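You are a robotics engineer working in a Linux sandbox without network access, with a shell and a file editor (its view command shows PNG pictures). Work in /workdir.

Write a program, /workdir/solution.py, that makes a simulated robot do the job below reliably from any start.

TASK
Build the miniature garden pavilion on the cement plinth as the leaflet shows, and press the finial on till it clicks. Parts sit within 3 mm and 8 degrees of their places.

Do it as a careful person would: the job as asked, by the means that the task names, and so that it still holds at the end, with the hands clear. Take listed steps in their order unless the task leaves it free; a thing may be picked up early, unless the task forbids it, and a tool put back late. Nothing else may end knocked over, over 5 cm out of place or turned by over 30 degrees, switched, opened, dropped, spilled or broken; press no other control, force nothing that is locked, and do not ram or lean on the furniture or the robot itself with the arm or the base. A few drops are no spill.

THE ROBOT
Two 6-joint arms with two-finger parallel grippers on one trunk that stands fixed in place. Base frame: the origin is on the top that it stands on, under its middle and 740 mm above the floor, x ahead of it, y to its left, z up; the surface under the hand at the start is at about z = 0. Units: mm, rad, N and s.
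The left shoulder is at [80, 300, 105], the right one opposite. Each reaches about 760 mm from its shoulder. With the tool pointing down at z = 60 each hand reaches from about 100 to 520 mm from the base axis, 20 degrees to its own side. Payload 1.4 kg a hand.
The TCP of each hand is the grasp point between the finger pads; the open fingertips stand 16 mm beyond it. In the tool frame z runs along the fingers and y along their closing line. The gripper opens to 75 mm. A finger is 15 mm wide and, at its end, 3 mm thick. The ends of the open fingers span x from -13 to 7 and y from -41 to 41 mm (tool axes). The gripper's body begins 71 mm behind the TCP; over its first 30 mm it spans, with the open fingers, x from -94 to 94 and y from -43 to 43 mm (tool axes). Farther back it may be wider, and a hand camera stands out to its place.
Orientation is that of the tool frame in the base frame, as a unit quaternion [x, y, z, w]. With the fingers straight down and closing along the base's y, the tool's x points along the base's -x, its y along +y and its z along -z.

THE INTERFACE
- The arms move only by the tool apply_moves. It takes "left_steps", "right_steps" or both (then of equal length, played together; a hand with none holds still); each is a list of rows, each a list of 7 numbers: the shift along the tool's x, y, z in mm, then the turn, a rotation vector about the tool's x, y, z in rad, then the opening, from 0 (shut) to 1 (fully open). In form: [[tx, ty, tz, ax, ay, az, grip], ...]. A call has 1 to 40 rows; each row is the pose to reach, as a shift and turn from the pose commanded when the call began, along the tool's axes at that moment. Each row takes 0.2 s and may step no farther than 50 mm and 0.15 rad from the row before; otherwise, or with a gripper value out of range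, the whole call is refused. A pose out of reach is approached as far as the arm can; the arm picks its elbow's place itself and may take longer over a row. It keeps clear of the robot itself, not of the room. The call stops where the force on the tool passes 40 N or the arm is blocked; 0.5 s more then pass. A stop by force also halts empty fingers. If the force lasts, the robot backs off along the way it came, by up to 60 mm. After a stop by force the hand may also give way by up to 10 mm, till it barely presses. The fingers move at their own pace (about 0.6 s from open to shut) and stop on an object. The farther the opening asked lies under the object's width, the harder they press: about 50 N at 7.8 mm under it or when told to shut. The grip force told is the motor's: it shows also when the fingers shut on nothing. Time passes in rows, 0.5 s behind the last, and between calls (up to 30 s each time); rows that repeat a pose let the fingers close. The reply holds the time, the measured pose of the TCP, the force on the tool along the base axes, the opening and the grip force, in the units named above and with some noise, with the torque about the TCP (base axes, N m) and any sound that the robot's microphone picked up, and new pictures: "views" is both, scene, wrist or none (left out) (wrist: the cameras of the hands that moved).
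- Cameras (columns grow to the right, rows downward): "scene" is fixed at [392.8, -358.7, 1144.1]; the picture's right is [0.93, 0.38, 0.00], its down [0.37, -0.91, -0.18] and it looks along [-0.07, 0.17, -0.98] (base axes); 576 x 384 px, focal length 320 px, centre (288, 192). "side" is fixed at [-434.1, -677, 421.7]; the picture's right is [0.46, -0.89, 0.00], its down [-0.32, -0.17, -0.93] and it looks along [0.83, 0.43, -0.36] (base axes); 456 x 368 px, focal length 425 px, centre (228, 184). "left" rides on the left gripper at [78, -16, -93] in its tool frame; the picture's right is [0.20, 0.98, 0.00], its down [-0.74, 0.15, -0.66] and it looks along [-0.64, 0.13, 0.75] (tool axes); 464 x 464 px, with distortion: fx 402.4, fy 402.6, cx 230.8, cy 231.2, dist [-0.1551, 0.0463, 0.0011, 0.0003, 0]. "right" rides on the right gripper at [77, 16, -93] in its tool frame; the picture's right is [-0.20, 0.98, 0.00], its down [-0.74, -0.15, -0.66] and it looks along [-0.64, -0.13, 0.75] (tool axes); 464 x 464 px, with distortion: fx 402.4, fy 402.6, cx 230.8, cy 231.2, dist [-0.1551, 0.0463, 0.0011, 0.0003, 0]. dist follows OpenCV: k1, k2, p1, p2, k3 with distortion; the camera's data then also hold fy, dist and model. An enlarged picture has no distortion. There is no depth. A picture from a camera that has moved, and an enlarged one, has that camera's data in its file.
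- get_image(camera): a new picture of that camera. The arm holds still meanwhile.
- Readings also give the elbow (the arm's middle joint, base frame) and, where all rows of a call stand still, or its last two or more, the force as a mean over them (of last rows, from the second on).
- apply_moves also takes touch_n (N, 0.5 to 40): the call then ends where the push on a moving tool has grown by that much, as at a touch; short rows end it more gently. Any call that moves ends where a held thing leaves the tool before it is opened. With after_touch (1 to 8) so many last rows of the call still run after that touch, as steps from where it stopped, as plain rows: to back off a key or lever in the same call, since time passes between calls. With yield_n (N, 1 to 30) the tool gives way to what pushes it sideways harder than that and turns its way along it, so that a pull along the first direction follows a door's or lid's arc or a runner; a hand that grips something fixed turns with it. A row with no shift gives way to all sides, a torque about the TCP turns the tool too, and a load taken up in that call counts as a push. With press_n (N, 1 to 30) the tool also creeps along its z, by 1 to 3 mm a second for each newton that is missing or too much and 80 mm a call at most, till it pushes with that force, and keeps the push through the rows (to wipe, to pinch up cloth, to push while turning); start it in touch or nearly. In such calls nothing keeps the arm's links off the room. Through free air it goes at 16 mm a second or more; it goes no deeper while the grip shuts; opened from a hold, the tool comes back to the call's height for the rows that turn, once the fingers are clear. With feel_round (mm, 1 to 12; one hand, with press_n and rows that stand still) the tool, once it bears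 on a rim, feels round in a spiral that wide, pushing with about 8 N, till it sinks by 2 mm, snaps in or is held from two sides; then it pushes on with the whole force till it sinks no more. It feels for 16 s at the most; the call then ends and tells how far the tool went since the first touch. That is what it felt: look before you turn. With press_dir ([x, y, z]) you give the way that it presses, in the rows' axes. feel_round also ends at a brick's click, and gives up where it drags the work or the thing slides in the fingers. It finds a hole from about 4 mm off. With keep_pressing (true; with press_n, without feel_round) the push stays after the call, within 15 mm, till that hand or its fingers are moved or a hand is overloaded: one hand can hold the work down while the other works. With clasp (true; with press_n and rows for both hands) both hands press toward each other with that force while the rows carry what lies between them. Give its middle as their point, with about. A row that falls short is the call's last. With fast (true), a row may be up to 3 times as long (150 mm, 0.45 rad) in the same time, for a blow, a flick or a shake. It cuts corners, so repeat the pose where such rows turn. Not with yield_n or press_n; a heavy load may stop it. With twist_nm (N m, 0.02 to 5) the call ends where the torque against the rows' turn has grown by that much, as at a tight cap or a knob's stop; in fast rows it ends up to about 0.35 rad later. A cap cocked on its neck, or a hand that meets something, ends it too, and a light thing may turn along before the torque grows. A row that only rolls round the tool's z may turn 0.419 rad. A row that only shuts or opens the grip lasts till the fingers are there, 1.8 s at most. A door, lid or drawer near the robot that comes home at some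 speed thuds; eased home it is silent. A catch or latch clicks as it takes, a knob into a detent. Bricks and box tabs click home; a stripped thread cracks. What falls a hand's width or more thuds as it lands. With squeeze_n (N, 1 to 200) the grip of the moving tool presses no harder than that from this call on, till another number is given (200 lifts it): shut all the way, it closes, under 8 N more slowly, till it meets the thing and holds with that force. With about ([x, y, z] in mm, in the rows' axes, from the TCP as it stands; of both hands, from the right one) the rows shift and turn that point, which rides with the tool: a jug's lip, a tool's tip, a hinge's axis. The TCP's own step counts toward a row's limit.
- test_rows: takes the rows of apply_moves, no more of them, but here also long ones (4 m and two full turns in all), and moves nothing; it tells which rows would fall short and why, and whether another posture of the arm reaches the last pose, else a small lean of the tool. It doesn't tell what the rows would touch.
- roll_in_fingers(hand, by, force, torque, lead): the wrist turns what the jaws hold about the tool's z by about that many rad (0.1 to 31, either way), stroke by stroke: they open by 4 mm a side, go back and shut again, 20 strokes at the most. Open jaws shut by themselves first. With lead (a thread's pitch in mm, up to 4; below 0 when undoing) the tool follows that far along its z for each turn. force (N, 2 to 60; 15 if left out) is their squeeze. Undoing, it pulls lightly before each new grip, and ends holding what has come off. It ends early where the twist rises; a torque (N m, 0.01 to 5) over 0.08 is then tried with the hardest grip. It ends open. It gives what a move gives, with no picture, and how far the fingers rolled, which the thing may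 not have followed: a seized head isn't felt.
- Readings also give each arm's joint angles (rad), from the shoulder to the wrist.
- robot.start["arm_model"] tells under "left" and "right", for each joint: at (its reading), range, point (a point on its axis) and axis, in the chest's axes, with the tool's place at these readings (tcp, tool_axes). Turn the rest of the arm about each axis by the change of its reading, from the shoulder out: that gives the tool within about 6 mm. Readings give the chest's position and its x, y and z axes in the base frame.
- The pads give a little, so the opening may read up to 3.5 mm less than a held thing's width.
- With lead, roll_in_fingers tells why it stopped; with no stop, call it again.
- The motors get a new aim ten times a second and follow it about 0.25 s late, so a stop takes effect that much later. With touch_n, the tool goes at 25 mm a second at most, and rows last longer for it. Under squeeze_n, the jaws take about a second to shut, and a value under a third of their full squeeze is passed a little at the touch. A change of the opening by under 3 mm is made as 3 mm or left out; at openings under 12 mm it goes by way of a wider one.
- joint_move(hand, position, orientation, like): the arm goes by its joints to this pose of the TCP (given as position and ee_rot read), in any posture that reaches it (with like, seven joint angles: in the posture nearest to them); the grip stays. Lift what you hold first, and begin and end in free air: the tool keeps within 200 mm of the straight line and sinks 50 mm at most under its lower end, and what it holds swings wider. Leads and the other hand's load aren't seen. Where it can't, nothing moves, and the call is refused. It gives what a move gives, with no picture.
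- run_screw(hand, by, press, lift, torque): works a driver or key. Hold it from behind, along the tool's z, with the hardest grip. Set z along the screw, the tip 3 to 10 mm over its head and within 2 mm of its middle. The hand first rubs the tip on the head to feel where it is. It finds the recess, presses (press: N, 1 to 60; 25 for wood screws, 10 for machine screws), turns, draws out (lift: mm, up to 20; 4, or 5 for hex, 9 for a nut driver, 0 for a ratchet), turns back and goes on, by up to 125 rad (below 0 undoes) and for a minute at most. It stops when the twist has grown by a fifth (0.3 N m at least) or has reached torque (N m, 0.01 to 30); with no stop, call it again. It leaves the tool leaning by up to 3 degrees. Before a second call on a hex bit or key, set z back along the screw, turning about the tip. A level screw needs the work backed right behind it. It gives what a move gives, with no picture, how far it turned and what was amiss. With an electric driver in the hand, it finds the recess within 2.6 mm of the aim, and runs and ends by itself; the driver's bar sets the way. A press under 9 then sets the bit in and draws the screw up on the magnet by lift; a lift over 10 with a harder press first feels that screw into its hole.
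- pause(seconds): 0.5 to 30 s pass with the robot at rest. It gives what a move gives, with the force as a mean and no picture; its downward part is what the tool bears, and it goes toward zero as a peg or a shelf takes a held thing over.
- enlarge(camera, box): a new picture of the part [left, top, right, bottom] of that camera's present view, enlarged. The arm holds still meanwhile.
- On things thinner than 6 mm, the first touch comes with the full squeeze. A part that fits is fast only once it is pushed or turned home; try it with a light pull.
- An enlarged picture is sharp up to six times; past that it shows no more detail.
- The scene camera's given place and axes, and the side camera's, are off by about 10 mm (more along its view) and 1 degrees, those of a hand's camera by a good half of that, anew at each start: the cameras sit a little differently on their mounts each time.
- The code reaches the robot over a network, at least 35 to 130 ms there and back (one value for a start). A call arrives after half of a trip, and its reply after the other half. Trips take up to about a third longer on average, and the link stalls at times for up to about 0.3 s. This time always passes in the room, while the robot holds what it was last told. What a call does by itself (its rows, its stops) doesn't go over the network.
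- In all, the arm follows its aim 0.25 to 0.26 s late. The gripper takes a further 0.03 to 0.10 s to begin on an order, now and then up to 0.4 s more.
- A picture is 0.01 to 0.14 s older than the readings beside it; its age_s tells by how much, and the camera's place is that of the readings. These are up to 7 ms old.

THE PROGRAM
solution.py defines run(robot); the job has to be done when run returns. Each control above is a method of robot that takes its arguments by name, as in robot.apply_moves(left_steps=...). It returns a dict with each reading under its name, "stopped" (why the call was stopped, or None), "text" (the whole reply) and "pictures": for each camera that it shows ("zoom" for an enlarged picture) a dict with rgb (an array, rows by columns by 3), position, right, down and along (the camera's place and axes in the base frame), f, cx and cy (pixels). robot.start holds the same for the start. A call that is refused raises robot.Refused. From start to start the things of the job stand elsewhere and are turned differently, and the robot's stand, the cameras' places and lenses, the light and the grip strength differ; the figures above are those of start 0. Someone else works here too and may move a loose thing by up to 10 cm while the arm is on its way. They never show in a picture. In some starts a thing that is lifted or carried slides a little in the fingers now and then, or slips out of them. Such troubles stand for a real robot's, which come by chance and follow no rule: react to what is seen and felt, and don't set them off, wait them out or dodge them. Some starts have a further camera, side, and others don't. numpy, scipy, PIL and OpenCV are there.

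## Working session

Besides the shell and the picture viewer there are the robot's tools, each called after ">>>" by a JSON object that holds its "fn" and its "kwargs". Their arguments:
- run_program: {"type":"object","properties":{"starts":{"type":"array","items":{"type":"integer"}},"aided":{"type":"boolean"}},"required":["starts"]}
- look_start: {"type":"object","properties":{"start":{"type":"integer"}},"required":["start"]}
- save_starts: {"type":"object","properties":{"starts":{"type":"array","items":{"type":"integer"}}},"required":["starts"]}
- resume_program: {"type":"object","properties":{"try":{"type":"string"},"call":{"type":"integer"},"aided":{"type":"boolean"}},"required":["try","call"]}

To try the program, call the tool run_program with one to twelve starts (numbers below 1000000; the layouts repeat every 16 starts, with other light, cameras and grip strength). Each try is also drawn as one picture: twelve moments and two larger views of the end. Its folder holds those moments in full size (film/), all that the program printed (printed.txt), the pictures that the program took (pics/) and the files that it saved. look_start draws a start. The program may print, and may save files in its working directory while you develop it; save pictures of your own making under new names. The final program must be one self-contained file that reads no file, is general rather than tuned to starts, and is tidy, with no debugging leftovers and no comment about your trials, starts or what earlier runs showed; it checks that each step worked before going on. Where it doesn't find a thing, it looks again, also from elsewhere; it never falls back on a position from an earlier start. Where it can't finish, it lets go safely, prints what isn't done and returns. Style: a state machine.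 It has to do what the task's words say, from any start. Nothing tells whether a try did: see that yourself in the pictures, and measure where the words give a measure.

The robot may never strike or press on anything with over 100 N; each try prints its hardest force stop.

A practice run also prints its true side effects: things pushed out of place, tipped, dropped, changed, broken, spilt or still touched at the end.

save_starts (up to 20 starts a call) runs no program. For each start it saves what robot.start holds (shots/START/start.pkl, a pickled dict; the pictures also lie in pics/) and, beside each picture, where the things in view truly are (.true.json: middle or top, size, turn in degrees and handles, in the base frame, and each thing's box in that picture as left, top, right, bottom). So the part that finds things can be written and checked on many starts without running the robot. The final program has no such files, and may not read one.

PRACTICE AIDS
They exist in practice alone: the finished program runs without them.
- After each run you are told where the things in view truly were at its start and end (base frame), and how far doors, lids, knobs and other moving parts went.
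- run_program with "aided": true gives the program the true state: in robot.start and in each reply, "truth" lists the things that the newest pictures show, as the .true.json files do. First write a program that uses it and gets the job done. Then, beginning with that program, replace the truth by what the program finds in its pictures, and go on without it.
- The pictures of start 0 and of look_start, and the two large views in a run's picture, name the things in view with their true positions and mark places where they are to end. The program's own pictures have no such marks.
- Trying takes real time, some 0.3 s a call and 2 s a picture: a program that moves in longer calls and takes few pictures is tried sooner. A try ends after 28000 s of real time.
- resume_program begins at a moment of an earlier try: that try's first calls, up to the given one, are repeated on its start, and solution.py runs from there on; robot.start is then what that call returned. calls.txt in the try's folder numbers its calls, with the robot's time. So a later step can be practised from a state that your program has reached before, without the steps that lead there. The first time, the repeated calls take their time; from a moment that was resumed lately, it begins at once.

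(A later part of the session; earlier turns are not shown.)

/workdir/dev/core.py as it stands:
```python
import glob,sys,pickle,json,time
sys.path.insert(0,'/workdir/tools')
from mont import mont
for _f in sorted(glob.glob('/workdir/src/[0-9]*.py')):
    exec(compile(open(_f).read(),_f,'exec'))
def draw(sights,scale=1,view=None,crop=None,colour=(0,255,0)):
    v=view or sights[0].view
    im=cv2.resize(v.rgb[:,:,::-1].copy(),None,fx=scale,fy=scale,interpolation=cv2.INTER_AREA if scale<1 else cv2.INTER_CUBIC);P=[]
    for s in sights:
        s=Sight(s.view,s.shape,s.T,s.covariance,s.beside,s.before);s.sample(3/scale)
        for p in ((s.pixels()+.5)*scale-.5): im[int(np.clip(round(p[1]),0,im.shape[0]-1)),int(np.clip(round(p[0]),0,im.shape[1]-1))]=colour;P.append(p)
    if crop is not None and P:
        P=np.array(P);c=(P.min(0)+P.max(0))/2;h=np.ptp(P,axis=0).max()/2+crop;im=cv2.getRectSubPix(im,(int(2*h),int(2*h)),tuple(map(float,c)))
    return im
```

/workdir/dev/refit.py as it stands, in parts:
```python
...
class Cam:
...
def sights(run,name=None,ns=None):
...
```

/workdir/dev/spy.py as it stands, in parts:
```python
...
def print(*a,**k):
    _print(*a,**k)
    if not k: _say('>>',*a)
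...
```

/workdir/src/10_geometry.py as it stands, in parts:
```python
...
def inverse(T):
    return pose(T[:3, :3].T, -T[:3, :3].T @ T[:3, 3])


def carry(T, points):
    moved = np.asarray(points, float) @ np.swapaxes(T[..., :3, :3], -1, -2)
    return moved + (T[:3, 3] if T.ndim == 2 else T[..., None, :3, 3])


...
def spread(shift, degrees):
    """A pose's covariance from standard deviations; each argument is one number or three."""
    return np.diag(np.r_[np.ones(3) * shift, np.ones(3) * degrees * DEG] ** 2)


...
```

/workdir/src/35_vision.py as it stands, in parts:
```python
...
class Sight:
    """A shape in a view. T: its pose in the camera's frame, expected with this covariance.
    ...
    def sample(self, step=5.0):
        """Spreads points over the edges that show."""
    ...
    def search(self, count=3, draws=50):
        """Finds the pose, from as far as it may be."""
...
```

View /workdir/view/m.png

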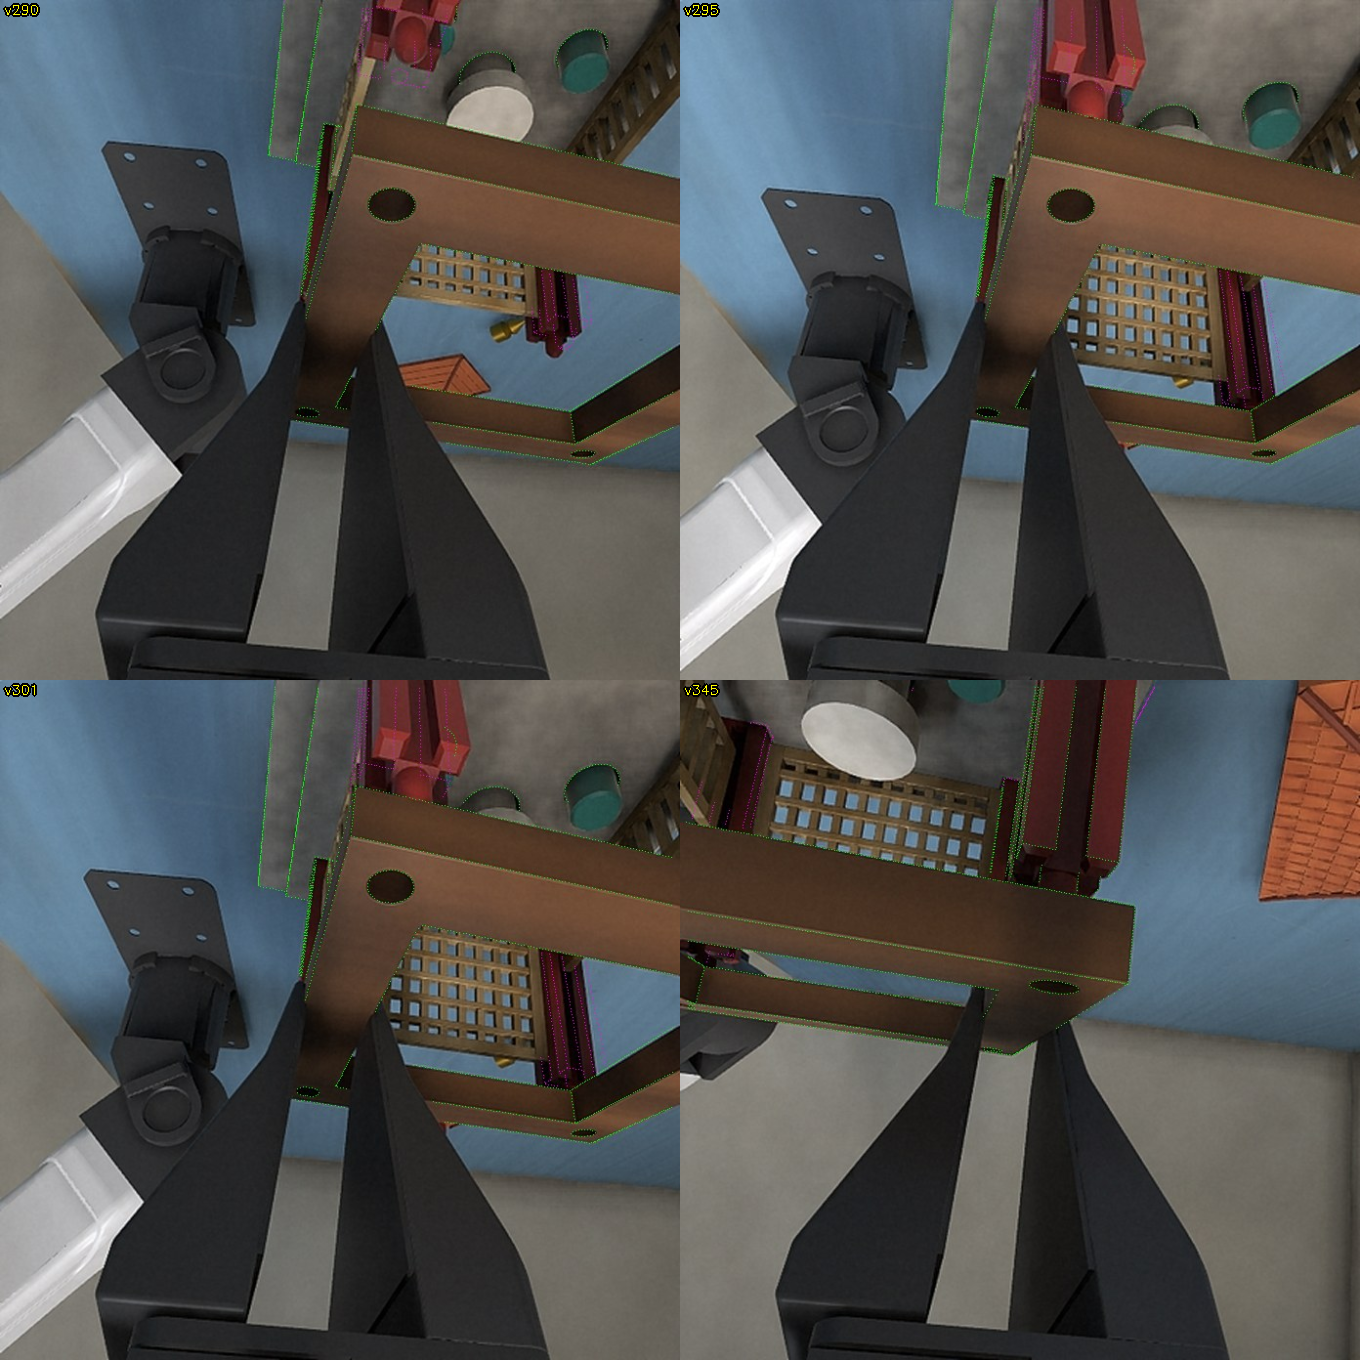

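```bash
cd /workdir; ls dev; ls runs/069_start213 | grep ck | sed -n 38,70p | tr '\n' ' '; ls runs/069_start213/pics | sed -n 1,5p; cat dev/spy.py | head -120
```

```text
a4.py
a5.py
a6.py
a_arm.py
a_arm2.py
a_arm3.py
arm13.pkl
cases.pkl
cases.py
ck.py
colours.pkl
core.py
fing.pkl
ha.txt
hb.txt
inject.py
kin0.py
leaf.py
m2.py
m3.py
m4.py
m5.py
m6.py
m7.py
m_plinth.py
meas.py
mock.py
mosaics.pkl
p1.py
p11.py
p12.py
p2.py
p20.py
p21.py
p23.py
p30.py
p31.py
p40.py
p44.py
p49.py
p56.py
p62.py
p64.py
pa.py
pics.py
plinthviews.pkl
r_step.py
r_stool.py
rackcams.pkl
refit.py
spy.py
sv.py
t1.py
t148.py
t_102.py
t_65.py
t_67.py
t_96.py
t_apart.py
t_body.py
t_body2.py
t_body3.py
t_body4.py
t_cal.py
t_caps.py
t_cast.py
t_cast2.py
t_chain.py
t_clear.py
t_col.py
t_crop.py
t_dbg.py
t_drag.py
t_edge.py
t_fin.py
t_find.py
t_find2.py
t_find3.py
t_fit.py
t_flat.py
t_flip.py
t_flip2.py
t_home.py
t_home2.py
t_home3.py
t_hunt.py
t_miss.py
t_mount.py
t_near.py
t_p10.py
t_plan.py
t_post.py
t_pull.py
t_q.py
t_red.py
t_route.py
t_s2.py
t_stack.py
t_stop.py
t_top.py
t_w.py
t_x.py
truth.py
truthlog.py
vis0.py
ck0607_pick.pkl ck0623_bring.pkl ck0655_check.pkl ck0657_choose.pkl ck0657_pick.pkl ck0675_bring.pkl ck0713_check.pkl ck0715_choose.pkl ck0745_pick.pkl ck0765_bring.pkl ck0797_check.pkl ck0799_choose.pkl ck0830_pick.pkl ck0848_bring.pkl ck0884_check.pkl ck0886_choose.pkl ck0886_pick.pkl ck0900_bring.pkl ck0974_recover.pkl ck0977_survey.pkl ck0990_choose.pkl ck0990_set_down.pkl ck0997_choose.pkl ck0997_pick.pkl ck1010_recover.pkl ck1013_trace.pkl ck1031_choose.pkl ck1031_pick.pkl ck1044_bring.pkl ck1112_recover.pkl ck1115_survey.pkl ck1128_choose.pkl ck1128_set_down.pkl 000_left.json
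000_left.png
000_right.json
000_right.png
000_scene.json


# ---- development only: logs, overlays, checkpoints ----
import re,pickle,time,traceback,os,glob
_LOG=open('dev.txt','w');_N=[0];_T0=time.time();_SEEN=[];_U=[0];_C=[0];_LAST=[None];_SIGHTS=[]
def _say(*a): __import__("builtins").print(f'{time.time()-_T0:4.0f}',*a,file=_LOG,flush=True)
def _rss(): return f'rss {__import__("resource").getrusage(0).ru_maxrss//1024}'
def _r(v,n=1): return ' '.join(f'{x:.{n}f}' for x in np.ravel(v)).join('()')
def _g(d): return _r(np.r_[d[:3],d[3:]/DEG])
def _wrap(cls,name,after=None,before=None):
    if not hasattr(cls,name): return
    f=getattr(cls,name)
    def g(s,*a,**k):
        c=before(s,*a,**k) if before else None
        r=f(s,*a,**k)
        if after: after(s,r,c,*a,**k)
        return r
    g.__name__=name;setattr(cls,name,g)
def _flush():
    if not _SEEN: return
    v=_SEEN[0][0].view;k=1.5 if v.size[0]<500 else 1;im=cv2.resize(v.rgb[:,:,::-1].copy(),None,fx=k,fy=k,interpolation=cv2.INTER_CUBIC)
    for s,col in _SEEN:
        s=Sight(s.view,s.shape,s.T,s.covariance,s.beside,s.before)
        if s.sample(3/k):
            p=np.clip(np.round((s.pixels()+.5)*k-.5),0,np.array(im.shape[1::-1])-1).astype(int);im[p[:,1],p[:,0]]=col
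    cv2.imwrite(f'v{v.n:03d}.jpg',im,[1,88]);_SEEN.clear()
def _mark(s,col):
    if _SEEN and _SEEN[0][0].view is not s.view: _flush()
    _SEEN.append((s,col))
def _vinit(s,r,c,*a):
    _N[0]+=1;s.n=_N[0]
    if _KEEP and s.size[0]<600: cv2.imwrite(f'r{s.n:03d}.jpg',s.rgb[:,:,::-1],[1,97,cv2.IMWRITE_JPEG_SAMPLING_FACTOR,cv2.IMWRITE_JPEG_SAMPLING_FACTOR_444])
_KEEP=True
_wrap(View,'__init__',_vinit)
def _pic(a,v,c,*x,**k):
    d=gap(a.chain.forward(c),a.chain.forward(a.q))
    if length(d[:3])>.8: _say('     picture moved',_g(d))
    v.arm=dict(side=a.side,q=a.q,aim=a.aim,held=a.held and a.held.kind.name,mount=a.told_mount,F=a.reply[a.side+'_contact_force'],gap=a.gap)
_wrap(Arm,'picture',_pic,lambda a,*x,**k:a.q)
def _srch(s,r,c,*a): _LAST[0]=s
_wrap(Sight,'search',_srch)
def _note(name,s,ok): _SIGHTS.append(dict(name=name,ok=ok,n=s.view.n,f=s.view.f,centre=s.view.centre,T=s.T,expected=s.expected,cov=s.covariance,beside=list(s.beside),before=list(s.before),merit=s.merit,camera=s.view.camera.T,info=s.information,pull=s.pull,arm=getattr(s.view,'arm',None)))
def _took(w,r,c,f,s):
    name=getattr(getattr(f,'kind',0),'name','fingers');_note(name,s,True)
    _mark(s,(0,255,0));_say(f'    v{s.view.n}',name,f'm{s.merit:.2f} n{len(s.points)} s{s.strain:.0f}',_g(gap(s.expected,s.T)))
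_wrap(World,'take_in',_took)
def _obs(w,r,c,t,v,*a):
    if r is not True and _LAST[0] is not c: s=_LAST[0];_note(t.kind.name,s,False);_mark(s,(255,0,255));_say(f'    v{v.n}',t.kind.name,r,f'm{s.merit:.2f} n{len(s.points)}',_r(s.shares(t.kind.colour),2))
_wrap(World,'observe',_obs,lambda w,t,v,*a:_LAST[0])
_wrap(World,'find',lambda w,r,c,t,v,*a,**k:_say('   find',t.kind.name,r,_r(t.middle) if r else '',f'yaw {yaw_of(t.T)/DEG:.0f} lean {lean_of(t.T)/DEG:.0f}' if r else ''))
def _registry():
    R={}
    for n,k in globals().items():
        if isinstance(k,Kind):
            R[n]=k;R[n+'.shape']=k.shape
            for i,g in enumerate(grasps_of(k)): R[f'{n}.g{i}']=g
        elif isinstance(k,Colour): R[n]=k
    for i,g in enumerate(BULB_GRASPS): R[f'bulb{i}']=g
    for i,p in enumerate(p for s in LEAFLET_STEPS for p in s): R[f'place{i}']=p
    return R
_REG=_registry();_IDS={id(v):k for k,v in _REG.items()}
class _P(pickle.Pickler):
    def persistent_id(s,o):
        if isinstance(o,_Robot): return 'robot'
        if isinstance(o,View): return 'none'
        if isinstance(o,type) and o.__module__==Job.__module__: return 'class:'+o.__name__
        return _IDS.get(id(o))
    def reducer_override(s,o):
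        if not isinstance(o,type) and type(o).__module__==Job.__module__ and hasattr(o,'__dict__') and not callable(o):
            import copyreg
            return copyreg._reconstructor,(type(o),object,None),{k:({a:b for a,b in v.items() if a!='pictures'} if k=='reply' else v) for k,v in o.__dict__.items()}
        return NotImplemented
class _Un(pickle.Unpickler):
    def persistent_load(s,p): return s.robot if p=='robot' else None if p=='none' else globals()[p[6:]] if p.startswith('class:') else _REG.get(p)
def _state(n):
    def f(s,*a):
        _say(f'[{n}] t={max(x.reply["t"] for x in s.world.arms):.0f} call={_C[0]}',_rss())
        if n in _STATES:
            with open(f'ck{_C[0]:04d}_{n}.pkl','wb') as o: _P(o).dump((s,_N[0],s.robot.first,s.world.top()))
    return f
_STATES='trace fold_arms survey sweep calibrate choose pick bring set_down check press recover put_away report hook pull judge_plinth'.split()
for _n in _STATES: _wrap(Job,_n,None,_state(_n))
def _chosen(s,r,c):
    e=s.errand
    if e and r.__name__ in('pick','bring','set_down'): _say('  errand',e.part.kind.name,e.arm.side,'tilt',e.grasp.tilt,'hold',_r(carry(e.grasp.T,PAD)),'cost',round(e.cost,1),'drop',e.drop,'place',_r(e.place.T[:3,3]) if e.place else None)
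_wrap(Job,'choose',_chosen)
def _jp(s,r,c):
    e=s.errand
    if s.origin is not None: _say('  plinth',_g(gap(s.origin,s.world.plinth.T@PLINTH_MIDDLE)),'goal',s.stand is not None and _g(gap(s.origin,s.stand)),e and (e.arm.side,_r(e.socket),_r(e.way@s.origin[:3,:3]),round(lean_of(e.pick)/DEG)))
_wrap(Job,'judge_plinth',_jp)
_wrap(Job,'post_watcher',lambda s,r,c:_say('  watcher',s.watcher and _r(s.watcher.camera.T[:3,3]-s.errand.part.middle,0),'own',_r(s.errand.arm.camera.T[:3,3]-s.errand.part.middle,0)))
_wrap(Arm,'lean',lambda a,r,c,p,f:_say('     lean',_r(f),'lag',_r((a.aim-a.q)/DEG),'tool',_r(a.tool.T[:3,3]),_F(a)))
_wrap(Arm,'strive',lambda a,r,c,g:_say('     strive',_r(a.tool_at(g)[:3,3]-a.tool.T[:3,3]),_F(a)))
_print=print
def print(*a,**k):
    _print(*a,**k)
    if not k: _say('>>',*a)
_wrap(Job,'calibrate',lambda s,r,c:_say('  offsets',_r(s.errand.arm.joints.terms/DEG,2),'stand',_g(gap(np.eye(4),s.errand.arm.stand.local)),'hand',_g(gap(np.eye(4),s.errand.arm.hand.local)),'mount',_g(gap(s.errand.arm.told_mount,s.errand.arm.camera.local))))
def _F(arm): return 'F'+_r(arm.reply[arm.side+'_contact_force'])
def _where(n): return lambda s,r,c:_say(f'  {n} ->{r.__name__} call={_C[0]}',_g(gap(s.over_rim(0),s.errand.part.T)),_F(s.errand.arm),f'runups {_U[0]-c} aim {_r(s.aim.offset@s.over_rim(0)[:2,:2])}' if n=='hover' else '')
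for _n in 'hover dip seek sink'.split(): _wrap(Job,_n,_where(_n),lambda s:_U[0])
def _ru(a,r,c,goal,*x): _U[0]+=1;_say('     runup',_r((a.q-goal)/DEG,2),_r(a.tool.T[:3,3]-a.tool_at(goal)[:3,3]))
_wrap(Arm,'run_up',_ru)
_wrap(Job,'reach',lambda s,r,c:_say('  around',_g(s.pad_offset()),'runups',_U[0]-c),lambda s:_U[0])
_wrap(Job,'check',lambda s,r,c:_say('  checked',_g(gap(s.errand.place.T,s.errand.part.local)),'at',_r(s.errand.part.middle)))
_wrap(Arm,'grip',lambda a,r,c,o,*x:_say('  grip',o,a.gap))
class _Robot:
    def __init__(s,r): s.r=r;s.start=r.start;s.first=r.start;s.Refused=r.Refused
    def __getattr__(s,n):
        f=getattr(s.r,n)
        def g(**k):
            r=f(**k);_C[0]+=1
            extra={a:b for a,b in r.items() if a not in s.start and a not in('truth','taken','stopped','stops so far') and not a.endswith(('mean force',)) and not any(w in a for w in('joints allow','of its own','stopped in'))}
            if re.search('sound|click|thud|hear',r.get('text','')): _say('  SOUND',[l for l in r['text'].split('\n') if re.search('sound|click|thud|hear',l)])
            if n!='test_rows' and (r.get('stopped') or extra): _say('  !!',n,r.get('stopped'),extra)
            return r
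        return g
def _dump():
    for s in _SIGHTS:
        for k in 'beside','before': s[k]=[(_IDS.get(id(a)) or (a.solids if isinstance(a,Shape) else (a.centres,a.radius)),T,h) for a,T,h in s[k]]
```

```bash
cd /workdir; cat src/35_vision*
```

```text
# ----------------------------------------------------------------------------
# Vision: a shape's pose is found by laying its edges on those of a picture.
# ----------------------------------------------------------------------------

def told_pose(picture):
    return pose(nearest_rotation(np.array([picture[k] for k in ("right", "down", "along")], float).T), picture["position"])


class Camera(Frame):
    """cast: by how much its colours are off, going by the blue of the table top in its first picture."""
    BLUE = np.array([-0.245, -0.135])

    def __init__(self, belief, parent, local, covariance, picture):
        super().__init__(belief, parent, local, covariance)
        logs = np.log(cv2.blur(np.ascontiguousarray(picture["rgb"]), (5, 5)).reshape(-1, 3) + 8.0)
        off = -np.diff(logs[logs[:, 1] > 4.3]) - self.BLUE
        blue = off[(np.abs(off) < 0.16).all(1)]
        self.cast = np.median(blue, 0) if len(blue) > 0.03 * len(logs) else np.zeros(2)


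class View:
    """A picture without distortion, taken by a camera."""
    MARGIN = 60

    def __init__(self, picture, camera):
        self.camera, self.f, self.centre = camera, picture["f"], np.array([picture["cx"], picture["cy"]]) - 0.5
        self.rgb = np.ascontiguousarray(picture["rgb"])
        self.size = np.array(self.rgb.shape[1::-1])
        self.image = cv2.GaussianBlur(np.log(self.rgb.astype(np.float32) + 25), (0, 0), 0.8)
        self.grain = float(np.median(np.linalg.norm(self.image[2::3, ::3] - self.image[:-2:3, ::3], axis=2))) / 2
        self._coarse, self._masks = {}, {}

    @cached_property
    def colours(self):
        """Each pixel's hue in degrees, its saturation and its brightness."""
        rgb = cv2.GaussianBlur(self.rgb.astype(np.float32), (0, 0), 0.8)
        red, green, blue = cv2.split(np.log(rgb + 8))
        saturation, hue = cv2.cartToPolar(red - green - float(self.camera.cast[0] + 0.01),
                                          green - blue - float(self.camera.cast[1] + 0.06), angleInDegrees=True)
        return hue, saturation, rgb[..., 1]

    def mask(self, colour):
        if colour not in self._masks:
            self._masks[colour] = colour.mask(self).astype(np.float32)
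        return self._masks[colour]

    def project(self, points):
        """The pixels of points that are given in the camera's frame."""
        return points[..., :2] / np.maximum(points[..., 2:], 1.0) * self.f + self.centre

    def at(self, image, points):
        """What an image of this view holds at these points of the room; 0 outside of it."""
        pixels = self.project(carry(inverse(self.camera.T), np.atleast_2d(points))).astype(np.float32)
        pixels = pixels.reshape(len(pixels), -1, 2)
        return cv2.remap(image, pixels, None, cv2.INTER_LINEAR).reshape(np.shape(points)[:-1])

    def contains(self, pixels, border=4):
        return ((pixels > border) & (pixels < self.size - 1 - border)).all(-1)

    def edge_offsets(self, pixels, normals, reach):
        """For each pixel: how far along its normal edges of the same direction lie, and how sure each is."""
        steps = np.arange(-reach - 2, reach + 3)
        along = normals[:, ::-1] * [1, -1]
        strips = []
        for side in -2, 0, 2:
            at = (pixels[:, None] + normals[:, None] * steps[:, None] + side * along[:, None]).astype(np.float32)
            strips.append(cv2.remap(self.image, at[..., 0], at[..., 1], cv2.INTER_LINEAR, borderMode=cv2.BORDER_REPLICATE))
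        mean = sum(strips) / 3
        across = np.linalg.norm(mean[:, 2:] - mean[:, :-2], axis=2) / 2
        lengthwise = np.linalg.norm(strips[2] - strips[0], axis=2)[:, 2:-2] / 4
        a, b, c = across[:, :-2], across[:, 1:-1], across[:, 2:]
        floor = 0.005 + 1.2 * self.grain
        peak = (b >= a) & (b > c) & (b > floor) & (lengthwise < 0.5 * b + self.grain)
        offsets = steps[2:-2] + np.clip(0.5 * (a - c) / np.minimum(a - 2 * b + c, -1e-9), -1, 1)
        return offsets, np.where(peak, np.minimum(np.sqrt(b / (5 * floor)), 1), 0)

    def coarse_edges(self, shrink):
        """Smooth maps of the edges in 12 directions, on a grid that is shrink pixels wide."""
        if shrink not in self._coarse:
            small = cv2.resize(self.image, None, fx=1 / shrink, fy=1 / shrink, interpolation=cv2.INTER_AREA)
            gx, gy = cv2.Sobel(small, cv2.CV_32F, 1, 0) / 8, cv2.Sobel(small, cv2.CV_32F, 0, 1) / 8
            maps = []
            for a in np.arange(12) * np.pi / 12:
                across = np.linalg.norm(gx * np.cos(a) + gy * np.sin(a), axis=2)
                along = np.linalg.norm(gy * np.cos(a) - gx * np.sin(a), axis=2)
                edge = np.sqrt(np.clip((across - 1.5 * along - 0.5 * self.grain) / 0.08, 0, 1))
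                maps.append(cv2.GaussianBlur(edge, (0, 0), 0.8) - 0.7 * cv2.GaussianBlur(edge, (0, 0), 4))
            self._coarse[shrink] = np.pad(np.array(maps, np.float32), [(0, 0)] + [(self.MARGIN, self.MARGIN)] * 2)
        return self._coarse[shrink]

    def match(self, pixels, normals, shrink, reach):
        """How well edges lie on the picture's after each shift of up to reach cells, which are shrink pixels wide."""
        windows = np.lib.stride_tricks.sliding_window_view(self.coarse_edges(shrink), 2 * reach[::-1] + 1, axis=(1, 2))
        layer = np.round(np.arctan2(normals[:, 1], normals[:, 0]) * 12 / np.pi).astype(int) % 12
        cells = np.round((pixels + 0.5) / shrink - 0.5).astype(int) + self.MARGIN - reach
        cells = np.clip(cells, 0, np.array(windows.shape[2:0:-1]) - 1)
        return windows[layer, cells[:, 1], cells[:, 0]].mean(0)


class Sight:
    """A shape in a view. T: its pose in the camera's frame, expected with this covariance.
    beside, before: (shape, pose, halo) of what may hide it, in its own frame and in the camera's."""
    EDGE_NOISE = 1.5

    def __init__(self, view, shape, T, covariance, beside=(), before=()):
        self.view, self.shape, self.beside, self.before = view, shape, beside, before
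        self.T, self.expected, self.covariance, self.firmness = T, T, covariance, np.linalg.inv(covariance)

    def showing(self, points):
        """Which of these points of the shape the camera can see."""
        back, seen = inverse(self.T), carry(self.T, points)
        keep = np.flatnonzero(self.view.contains(self.view.project(seen)) & (seen[:, 2] > 15))
        covers = [(self.shape, np.eye(4), -0.12), *self.beside] + [(s, back @ T, halo) for s, T, halo in self.before]
        for shape, T, halo in covers:
            into = inverse(T)
            keep = keep[~shape.hides(carry(into, points[keep]), carry(into, back[:3, 3]), halo)]
        return keep

    def sample(self, step=5.0):
        """Spreads points over the edges that show."""
        lines = self.shape.edges(inverse(self.T)[:3, 3])
        ends = self.view.project(carry(self.T, lines))
        span = np.linalg.norm(ends[:, 1] - ends[:, 0], axis=1) + 1e-9
        marks = np.r_[0, np.cumsum(np.minimum(span, 1500) * (carry(self.T, lines)[..., 2] > 15).all(1))]
        at = np.arange(step / 2, marks[-1], step)
        line = np.searchsorted(marks, at) - 1
        points = lines[line, 0] + (lines[line, 1] - lines[line, 0]) * ((at - marks[line]) / np.diff(marks)[line])[:, None]
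        keep = self.showing(points)
        self.points = points[keep]
        self.normals = ((ends[:, 1] - ends[:, 0]) / span[:, None])[line[keep], ::-1] * [-1, 1]
        return len(keep)

    def pixels(self):
        return self.view.project(carry(self.T, self.points))

    def rates(self, directions):
        """How the points move along these picture directions as the pose changes."""
        Q = carry(self.T, self.points)
        g = np.c_[directions, -(directions * Q[:, :2]).sum(1) / Q[:, 2]] * self.view.f / Q[:, 2:] @ self.T[:3, :3]
        return np.c_[g, np.cross(self.points, g)]

    def refine(self, widths):
        """Fits the pose to ever nearer edges. support: the share of the shape's edges that the picture bears out."""
        self.support, self.information, self.pull = 0.0, np.zeros((6, 6)), np.zeros(6)
        for width in widths:
            if self.sample() < 6:
                return
            start, rows = self.pixels(), np.arange(len(self.points))
            offsets, sureness = self.view.edge_offsets(start, self.normals, int(2.5 * width) + 1)
            for last in False, False, False, False, True:
                left = offsets - ((self.pixels() - start) * self.normals).sum(1)[:, None]
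                weights = sureness / (1 + (left / width) ** 2) ** 2
                best, J = weights.argmax(1), self.rates(self.normals)
                weighted = J.T * weights[rows, best] / max(self.EDGE_NOISE, width) ** 2
                self.information, self.pull = weighted @ J, weighted @ left[rows, best]
                if not last:
                    self.T = nudge(self.T, np.linalg.solve(self.information + self.firmness,
                                                           self.pull + self.firmness @ gap(self.T, self.expected)))
            self.support = float((sureness / (1 + (left / 1.6) ** 2) ** 2).max(1).mean())

    @property
    def strain(self):
        off = gap(self.expected, self.T)
        return float(off @ self.firmness @ off)

    def shares(self, colour):
        """How much of what faces the camera is in sight, and how much of that has this colour."""
        skin = self.shape.skin
        seen = skin[self.showing(skin)]
        if len(seen) < 3:
            return 0.0, 0.0
        facing = (~self.shape.hides(skin, inverse(self.T)[:3, 3])).sum()
        return len(seen) / facing, float(self.view.at(self.view.mask(colour), carry(self.view.camera.T @ self.T, seen)).mean())

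    def is_of(self, colour):
        """Whether the shape is there: by its edges alone, or by them and its colour."""
        return self.merit > 0.62 or self.merit > 0.45 and self.shares(colour)[1] > 0.2

    def apartness(self, colour):
        """How much of what lies right around the shape has another colour."""
        outline = cv2.convexHull(self.view.project(carry(self.T, self.shape.corners)).astype(np.int32))
        ring = cv2.fillConvexPoly(cv2.polylines(np.zeros(self.view.size[::-1], np.uint8), [outline], True, 1, 16), outline, 0)
        return 1 - cv2.mean(self.view.mask(colour), ring)[0]

    def guesses(self, draws):
        """Poses that lay the shape's edges on edges of the picture, each with its score, the best first."""
        if self.sample(7.0) < 8:
            return []
        keep = np.linspace(0, len(self.points) - 1, min(len(self.points), 200)).astype(int)
        self.points, self.normals = self.points[keep], self.normals[keep]
        pixels, C = self.pixels(), self.covariance
        J = np.stack([self.rates(np.tile(d, (len(keep), 1))) for d in np.eye(2)], 1)
        slide = J.mean(0)
        S = slide @ C @ slide.T + np.eye(2)
        gain = C @ slide.T @ np.linalg.inv(S)
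        shrink = 3 if np.ptp(pixels, axis=0).max() > 130 else 2
        reach = np.minimum(np.ceil(3 * np.sqrt(np.diag(S)) / shrink), View.MARGIN - 2).astype(int) + 1
        grid = np.stack(np.meshgrid(*[np.arange(-r, r + 1) for r in reach]), -1)
        unlikely = 0.004 * np.einsum("...i,ij,...j", grid * shrink, np.linalg.inv(S), grid * shrink)
        random, root, found = np.random.default_rng(0), np.linalg.cholesky(C), []
        for k in range(draws):
            later = k > draws // 2
            change = (found[k % 5][1] if later else 0) + root @ random.normal(size=6) * (0.4 if later else 1.1) * (k > 0)
            change -= gain @ slide @ change
            score = self.view.match(pixels + J @ change, self.normals, shrink, reach) - unlikely
            best = np.unravel_index(score.argmax(), score.shape)
            found = sorted(found + [(score[best], change + gain @ (grid[best] * shrink))], key=lambda each: -each[0])
        chosen = []
        for score, change in found:
            if all(((J @ (change - other)) ** 2).sum(1).mean() > 9 for _, other in chosen):
                chosen.append((score, change))
        return [(score, nudge(self.T, change)) for score, change in chosen]

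    def slides(self, pixels):
        """How well the shape's edges would lie on the picture's with its middle at each of these pixels."""
        middle = carry(self.T, self.shape.middle)
        size = self.shape.radius * self.view.f / max(middle[2], 100)
        if self.sample(max(size / 8, 4)) < 8:
            return np.zeros(pixels.shape[:-1])
        shrink = int(np.clip(size / 14, 2, 6))
        reach = np.full(2, 80 // shrink)
        scores = self.view.match(self.pixels(), self.normals, shrink, reach)
        return cv2.remap(scores, ((pixels - self.view.project(middle)) / shrink + reach).astype(np.float32), None, cv2.INTER_LINEAR)

    def blur(self):
        """By how many pixels the edges may lie off where they are expected."""
        J = self.rates(self.normals)
        return np.sqrt(np.einsum("ni,ij,nj->", J, self.covariance, J) / len(J))

    @property
    def merit(self):
        return self.support * min(len(self.points) / 12, 1) - 0.003 * self.strain

    @property
    def evidence(self):
        """Unlike merit, this does not gain from a pose in which faint edges would be hidden."""
        return (self.support - 0.15) * len(self.points)

    def search(self, count=3, draws=50):
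        """Finds the pose, from as far as it may be."""
        if self.sample() >= 6 and self.blur() > 1.5:
            tried = []
            for self.T in [self.T] + [T for _, T in self.guesses(draws)[:count]]:
                self.refine((4.0, 2.2, 1.2))
                tried.append((self.merit, self.T))
            self.T = max(tried, key=lambda each: each[0])[1]
        self.refine((1.8, 1.2))
        return self


def box_around(whole, seen, radius):
    """The part of a camera's picture that shows a ball, whose middle is given in the camera's frame."""
    size = np.array(whole["rgb"].shape[1::-1])
    part = size * np.clip(2 * radius * whole["f"] / seen[2] / size.min(), 1 / 8, 1)
    corner = np.clip(seen[:2] / seen[2] * whole["f"] + [whole["cx"], whole["cy"]] - part / 2, 0, size - part)
    return np.r_[corner, corner + part].astype(int).tolist()


def mosaic(whole, tiles, zoom):
    """One sharp picture from enlarged tiles, each matched in brightness to the whole picture."""
    size = tuple(zoom * np.array(whole["rgb"].shape[1::-1]))
    plain = cv2.resize(whole["rgb"], size, interpolation=cv2.INTER_CUBIC)
    sharp = dict(whole, rgb=plain.copy(), **{key: whole[key] * zoom for key in ("f", "cx", "cy")})
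    for tile in tiles:
        scale = sharp["f"] / tile["f"]
        M = np.c_[scale * np.eye(2), [sharp[c] - 0.5 - scale * (tile[c] - 0.5) for c in ("cx", "cy")]]
        laid = cv2.warpAffine(tile["rgb"], M, size, flags=cv2.INTER_CUBIC, borderMode=cv2.BORDER_REPLICATE)
        inside = cv2.warpAffine(np.ones(tile["rgb"].shape[:2], np.uint8), M, size, flags=cv2.INTER_NEAREST) > 0
        gain = np.median((plain[inside][::7] + 1.0) / (laid[inside][::7] + 1.0))
        sharp["rgb"][inside] = np.clip(laid[inside] * gain, 0, 255)
    return sharp
```

```bash
cd /workdir; sed -n 120,150p dev/spy.py; cat dev/refit.py; cat dev/t_post.py; ls runs/069_start213 | grep -v "^ck\|^v[0-9]\|^r[0-9]"
```

```text
        for k in 'beside','before': s[k]=[(_IDS.get(id(a)) or (a.solids if isinstance(a,Shape) else (a.centres,a.radius)),T,h) for a,T,h in s[k]]
    pickle.dump(_SIGHTS,open('sights.pkl','wb'))
def _resumed(robot):
    """The job of the checkpoint named in /workdir/resume.txt, and the state to go on with."""
    def when(name):
        u=_Un(open(name,'rb'));u.robot=robot;return abs(max(a.reply['t'] for a in u.load()[0].world.arms)-robot.start['t'])
    name=min(open('/workdir/resume.txt').read().split(),key=when);u=_Un(open(name,'rb'));u.robot=robot
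    job,_N[0],robot.first,top=u.load();robot.start=robot.first;_C[0]=int(name.split('ck')[-1][:4]);state=name.split('ck')[-1][5:-4]
    job.world.top=lambda:top;_IDS[id(job.world.top)]='none'
    for a in job.world.arms: a.__dict__.setdefault("angles",a.q)
    new=Job(robot)
    for a,b in [(job.world.scene,new.world.scene)]+[(a.camera,b.camera) for a,b in zip(job.world.arms,new.world.arms)]: a.cast=b.cast
    for a,b in [(job,new),(job.world,new.world),*zip(job.world.arms,new.world.arms)]:
        for k,v in b.__dict__.items(): a.__dict__.setdefault(k,v)
    return job,state
def run(robot):
    spy=_Robot(robot)
    if robot.start['t']>0:
        job,state=_resumed(spy)
        job.fold_arms=(lambda:_probe(job)) if '_probe' in globals() else getattr(job,state);_IDS[id(job.fold_arms)]='none'
    else: job=Job(spy);pickle.dump({k:v for k,v in robot.start.items() if k!='pictures'},open('start.pkl','wb'))
    try: job.run()
    except Exception: _say(traceback.format_exc());raise
    finally: _flush();_dump();_say('END',_C[0],'calls',job.tries,'tries',_rss())
_wrap(Search,'polish',lambda s,r,c,b:_say(f'     polish {b[0]:.0f}/{b[1]:.2f} > {r[0]:.0f}/{r[1]:.2f}',_r(carry(r[2],s.part.shape.middle))))
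def _sought(s,r,c,**k):
    p=s.part;_say('   search',p.kind.name,r,'views',[v.view.n for v in s.shots],_r(p.middle),f'yaw {yaw_of(p.T)/DEG:.0f} lean {lean_of(p.T)/DEG:.0f}','astray' if p.astray else '')
    if r:
        for g in s.sights(p.T,np.eye(6)): _mark(g,(0,255,255))
_wrap(Search,'succeeds',_sought)
from core import *
from PIL import Image
KINDS={k.name:k for k in globals().values() if isinstance(k,Kind)}
class Cam:
    def __init__(s,T): s.T=T
def cover(a):
    if isinstance(a,str): return globals()[a.split('.')[0]].shape
    if isinstance(a,tuple): return Balls(*a)
    s=Shape();s.solids=a;return s
def sights(run,name=None,ns=None):
    out=[];V={}
    for d in pickle.load(open(f'/workdir/runs/{run}/sights.pkl','rb')):
        if (name and d['name']!=name) or (ns and d['n'] not in ns) or d['name']=='fingers': continue
        f=f'/workdir/runs/{run}/r{d["n"]:03d}.jpg'
        if not glob.glob(f): continue
        if d['n'] not in V: V[d['n']]=View(dict(rgb=np.array(Image.open(f)),f=d['f'],cx=d['centre'][0]+.5,cy=d['centre'][1]+.5),Cam(d['camera']))
        s=Sight(V[d['n']],KINDS[d['name']].shape,d['expected'],d['cov'],[(cover(a),T,h) for a,T,h in d['beside']],[(cover(a),T,h) for a,T,h in d['before']]);s.T=d['T'];s.d=d;out.append(s)
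    return out
def refit(S,make,par,steps=(1,.5,.25),loose=spread(1.5,1.5)):
    def score(p):
        sh=make(**p);m=[]
        for s in S:
            t=Sight(s.view,sh,s.T,s.covariance+loose,s.beside,s.before);t.refine((2.5,1.5,1.2));m.append(t.support);s.new=t
        return np.mean(m)
    best=score(par);print('start',round(best,3))
    for st in steps:
        go=True
        while go:
            go=False
            for k in par:
                for d in st,-st:
                    p=dict(par,**{k:par[k]+d});m=score(p)
                    if m>best+1e-3: best,par,go=m,p,True;break
        print(st,round(best,3),par,flush=True)
    score(par);return par
from t_plan import *
for n in map(int,sys.argv[1:]):
    w=world(n);print(n,'rack',w.rack.T[:3,3].round(),round(yaw_of(w.rack.T)/DEG),'plinth',w.plinth.T[:3,3].round())
    for p in w.parts:
        if p.kind in(POST,SCREEN,RAILING):
            o=[]
            for a in w.arms:
                c,t=pick_costs(w,a,p);g=grasps_of(p.kind)
                o.append(a.side[0]+' '+' '.join(f'{g[k].tilt}/{carry(g[k].T,PAD)[2]:.0f}:{c[k]:.0f}' for k in np.argsort(c)[:6] if np.isfinite(c[k])))
            print(p.kind.name,p.T[:3,3].round(),'r',[round(length((p.T[:3,3]-a.chain.base)[:2])) for a in w.arms],o)
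calls.txt
dev.txt
film
film.png
pics
printed.txt
sights.pkl
solution.py
start.pkl
```

```bash
cd /workdir/dev; cat > t_lean.py <<'EOF'
from refit import *
import sys
Cam.cast=np.zeros(2)
run=sys.argv[1];ns=[int(a) for a in sys.argv[2:]]
S=sights(run,None,set(ns))
for n in ns:
    P=[s for s in S if s.d['n']==n and s.d['name']=='cement plinth' or s.d['n']==n and s.d['name']=='plinth']
    if not P: continue
    PT=P[0].T
    print('view',n,'plinth m%.2f'%P[0].d['merit'],'cam in plinth',inverse(PT)[:3,3].round())
    for s in S:
        if s.d['n']==n and s.d['name']=='grooved post':
            cov=spread((.5,.5,.3),(2.5,2.5,2))
            t=Sight(s.view,s.shape,s.expected,cov,s.beside,s.before)
            if t.sample()<14: continue
            t.search(5,100)
            a=inverse(PT)@t.T;e=inverse(PT)@s.expected
            print('   post',e[:2,3].round(),'was m%.2f'%s.d['merit'],'now m%.2f n%d'%(t.merit,len(t.points)),'foot',(a-e)[:3,3].round(1),'top',(carry(a,Z*95)-carry(e,Z*95)).round(1))
EOF
python3 t_lean.py 069_start213 289 290 294 295 301 338 339 340 345 372 373 374 375 376 377 378 2>&1 | head -90
```

```text
view 289 plinth m0.78 cam in plinth [  71. -127.  239.]
   post [-50.  50.] was m0.69 now m0.75 n18 foot [ 0.1  0.  -0. ] top [ 1.8  0.6 -0. ]
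   post [50. 50.] was m0.61 now m0.80 n126 foot [ 0.2 -0.  -0. ] top [ 1.4 -2.1 -0.1]
view 290 plinth m0.76 cam in plinth [  71. -123.  222.]
   post [ 50. -50.] was m0.35 now m0.71 n46 foot [-0.  -0.1 -0. ] top [-0.7 -4.9 -0.1]
   post [-50.  51.] was m0.21 now m0.78 n60 foot [-0.1  0.1  0.1] top [-0.7  8.1 -0.2]
   post [50. 50.] was m0.58 now m0.84 n97 foot [ 0.1  0.  -0. ] top [ 1.3  0.3 -0. ]
view 294 plinth m0.80 cam in plinth [  67. -116.  196.]
   post [ 50. -50.] was m0.19 now m0.49 n83 foot [-0.2 -0.1  0. ] top [-3.1 -1.7 -0. ]
   post [-50.  50.] was m0.22 now m0.85 n90 foot [-0.2 -0.1 -0. ] top [ 1.8  2.7 -0.1]
   post [50. 50.] was m0.70 now m0.84 n69 foot [ 0.2  0.  -0. ] top [ 0.5 -0.  -0. ]
view 295 plinth m0.78 cam in plinth [  67. -116.  196.]
   post [ 50. -50.] was m0.24 now m0.45 n83 foot [-0. -0. -0.] top [-2.1 -1.6 -0. ]
   post [-50.  50.] was m0.21 now m0.85 n91 foot [-0.1 -0.   0. ] top [ 1.4  4.2 -0.1]
   post [50. 50.] was m0.67 now m0.80 n72 foot [ 0.2  0.  -0. ] top [ 0.6  0.  -0. ]
view 301 plinth m0.76 cam in plinth [  68. -117.  195.]
   post [ 50. -50.] was m0.26 now m0.50 n86 foot [-0.3 -0.1  0. ] top [-4.1 -2.1 -0.1]
   post [-50.  50.] was m0.21 now m0.85 n90 foot [-0.1 -0.  -0. ] top [ 2.   3.5 -0.1]
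   post [50. 50.] was m0.69 now m0.85 n67 foot [ 0.1  0.  -0. ] top [ 0.5 -0.  -0. ]
view 338 plinth m0.39 cam in plinth [ -29. -134.  177.]
   post [-50. -50.] was m0.65 now m0.74 n53 foot [-0. -0. -0.] top [-0.2 -0.6 -0. ]
   post [-50.  50.] was m0.83 now m0.85 n111 foot [-0.7 -0.   0. ] top [-0.6  1.6 -0. ]
   post [49. 50.] was m0.16 now m0.84 n78 foot [ 0.4 -0.1  0. ] top [-3.2  3.5 -0.1]
view 340 plinth m0.53 cam in plinth [ -36. -135.  155.]
   post [-50. -50.] was m0.75 now m0.74 n164 foot [0.1 0.  0.1] top [-0.1 -0.1  0.1]
   post [-50.  50.] was m0.73 now m0.87 n37 foot [-0.3  0.  -0. ] top [-0.5  0.4 -0. ]
   post [50. 50.] was m0.35 now m0.60 n58 foot [ 0.3 -0.1 -0. ] top [-3.8  1.7 -0.1]
view 345 plinth m0.26 cam in plinth [ -34. -135.  151.]
   post [-50. -50.] was m0.81 now m0.82 n179 foot [ 0.4  0.2 -0.1] top [ 0.7  0.  -0.1]
   post [-50.  50.] was m0.87 now m0.88 n40 foot [-0. -0.  0.] top [ 0.1 -0.2  0. ]
   post [50. 50.] was m0.40 now m0.60 n49 foot [ 0.4 -0.1  0. ] top [-2.   1.7 -0. ]
view 372 plinth m0.83 cam in plinth [-45. -68. 255.]
   post [50. 50.] was m0.30 now m0.80 n65 foot [0. 0. 0.] top [-2.3  5.1 -0.2]
view 373 plinth m0.83 cam in plinth [-46. -66. 255.]
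   post [-50. -50.] was m0.42 now m0.78 n20 foot [-0.  -0.2  0. ] top [-1.4  0.1 -0. ]
   post [-50.  51.] was m0.86 now m0.91 n19 foot [0. 0. 0.] top [-0.4  0.1 -0. ]
   post [50. 50.] was m0.28 now m0.78 n62 foot [ 0. -0. -0.] top [-3.5  3.2 -0.1]
view 374 plinth m0.84 cam in plinth [-48. -68. 266.]
   post [-50. -50.] was m0.39 now m0.58 n15 foot [-0.1 -0.1 -0. ] top [-1.  -0.3 -0. ]
   post [-50.  51.] was m0.51 now m0.95 n38 foot [-0.1  0.  -0. ] top [-1.   0.1 -0. ]
   post [50. 50.] was m0.29 now m0.79 n68 foot [-0.1  0.1 -0. ] top [-2.9  4.5 -0.1]
view 375 plinth m0.84 cam in plinth [-43. -70. 255.]
   post [50. 50.] was m0.26 now m0.84 n65 foot [0.1 0.  0. ] top [-1.5  5.6 -0.2]
view 376 plinth m0.83 cam in plinth [-43. -70. 255.]
   post [50. 50.] was m0.23 now m0.74 n69 foot [ 0. -0. -0.] top [-3.6  2.7 -0.1]
view 377 plinth m0.86 cam in plinth [-45. -67. 255.]
   post [-50. -50.] was m0.32 now m0.55 n12 foot [ 0.  -0.1 -0. ] top [-0.9 -0.1 -0. ]
   post [-50.  51.] was m0.86 now m0.97 n18 foot [ 0.1 -0.   0. ] top [-0.3  0.  -0. ]
   post [50. 50.] was m0.26 now m0.76 n63 foot [ 0.1 -0.  -0. ] top [-3.8  2.5 -0.1]
view 378 plinth m0.85 cam in plinth [-46. -69. 267.]
   post [-50.  50.] was m0.77 now m0.95 n37 foot [0. 0. 0.] top [-0.6  0.1 -0. ]
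   post [50. 50.] was m0.28 now m0.77 n72 foot [-0.   0.1  0. ] top [-1.6  5.6 -0.2]
```

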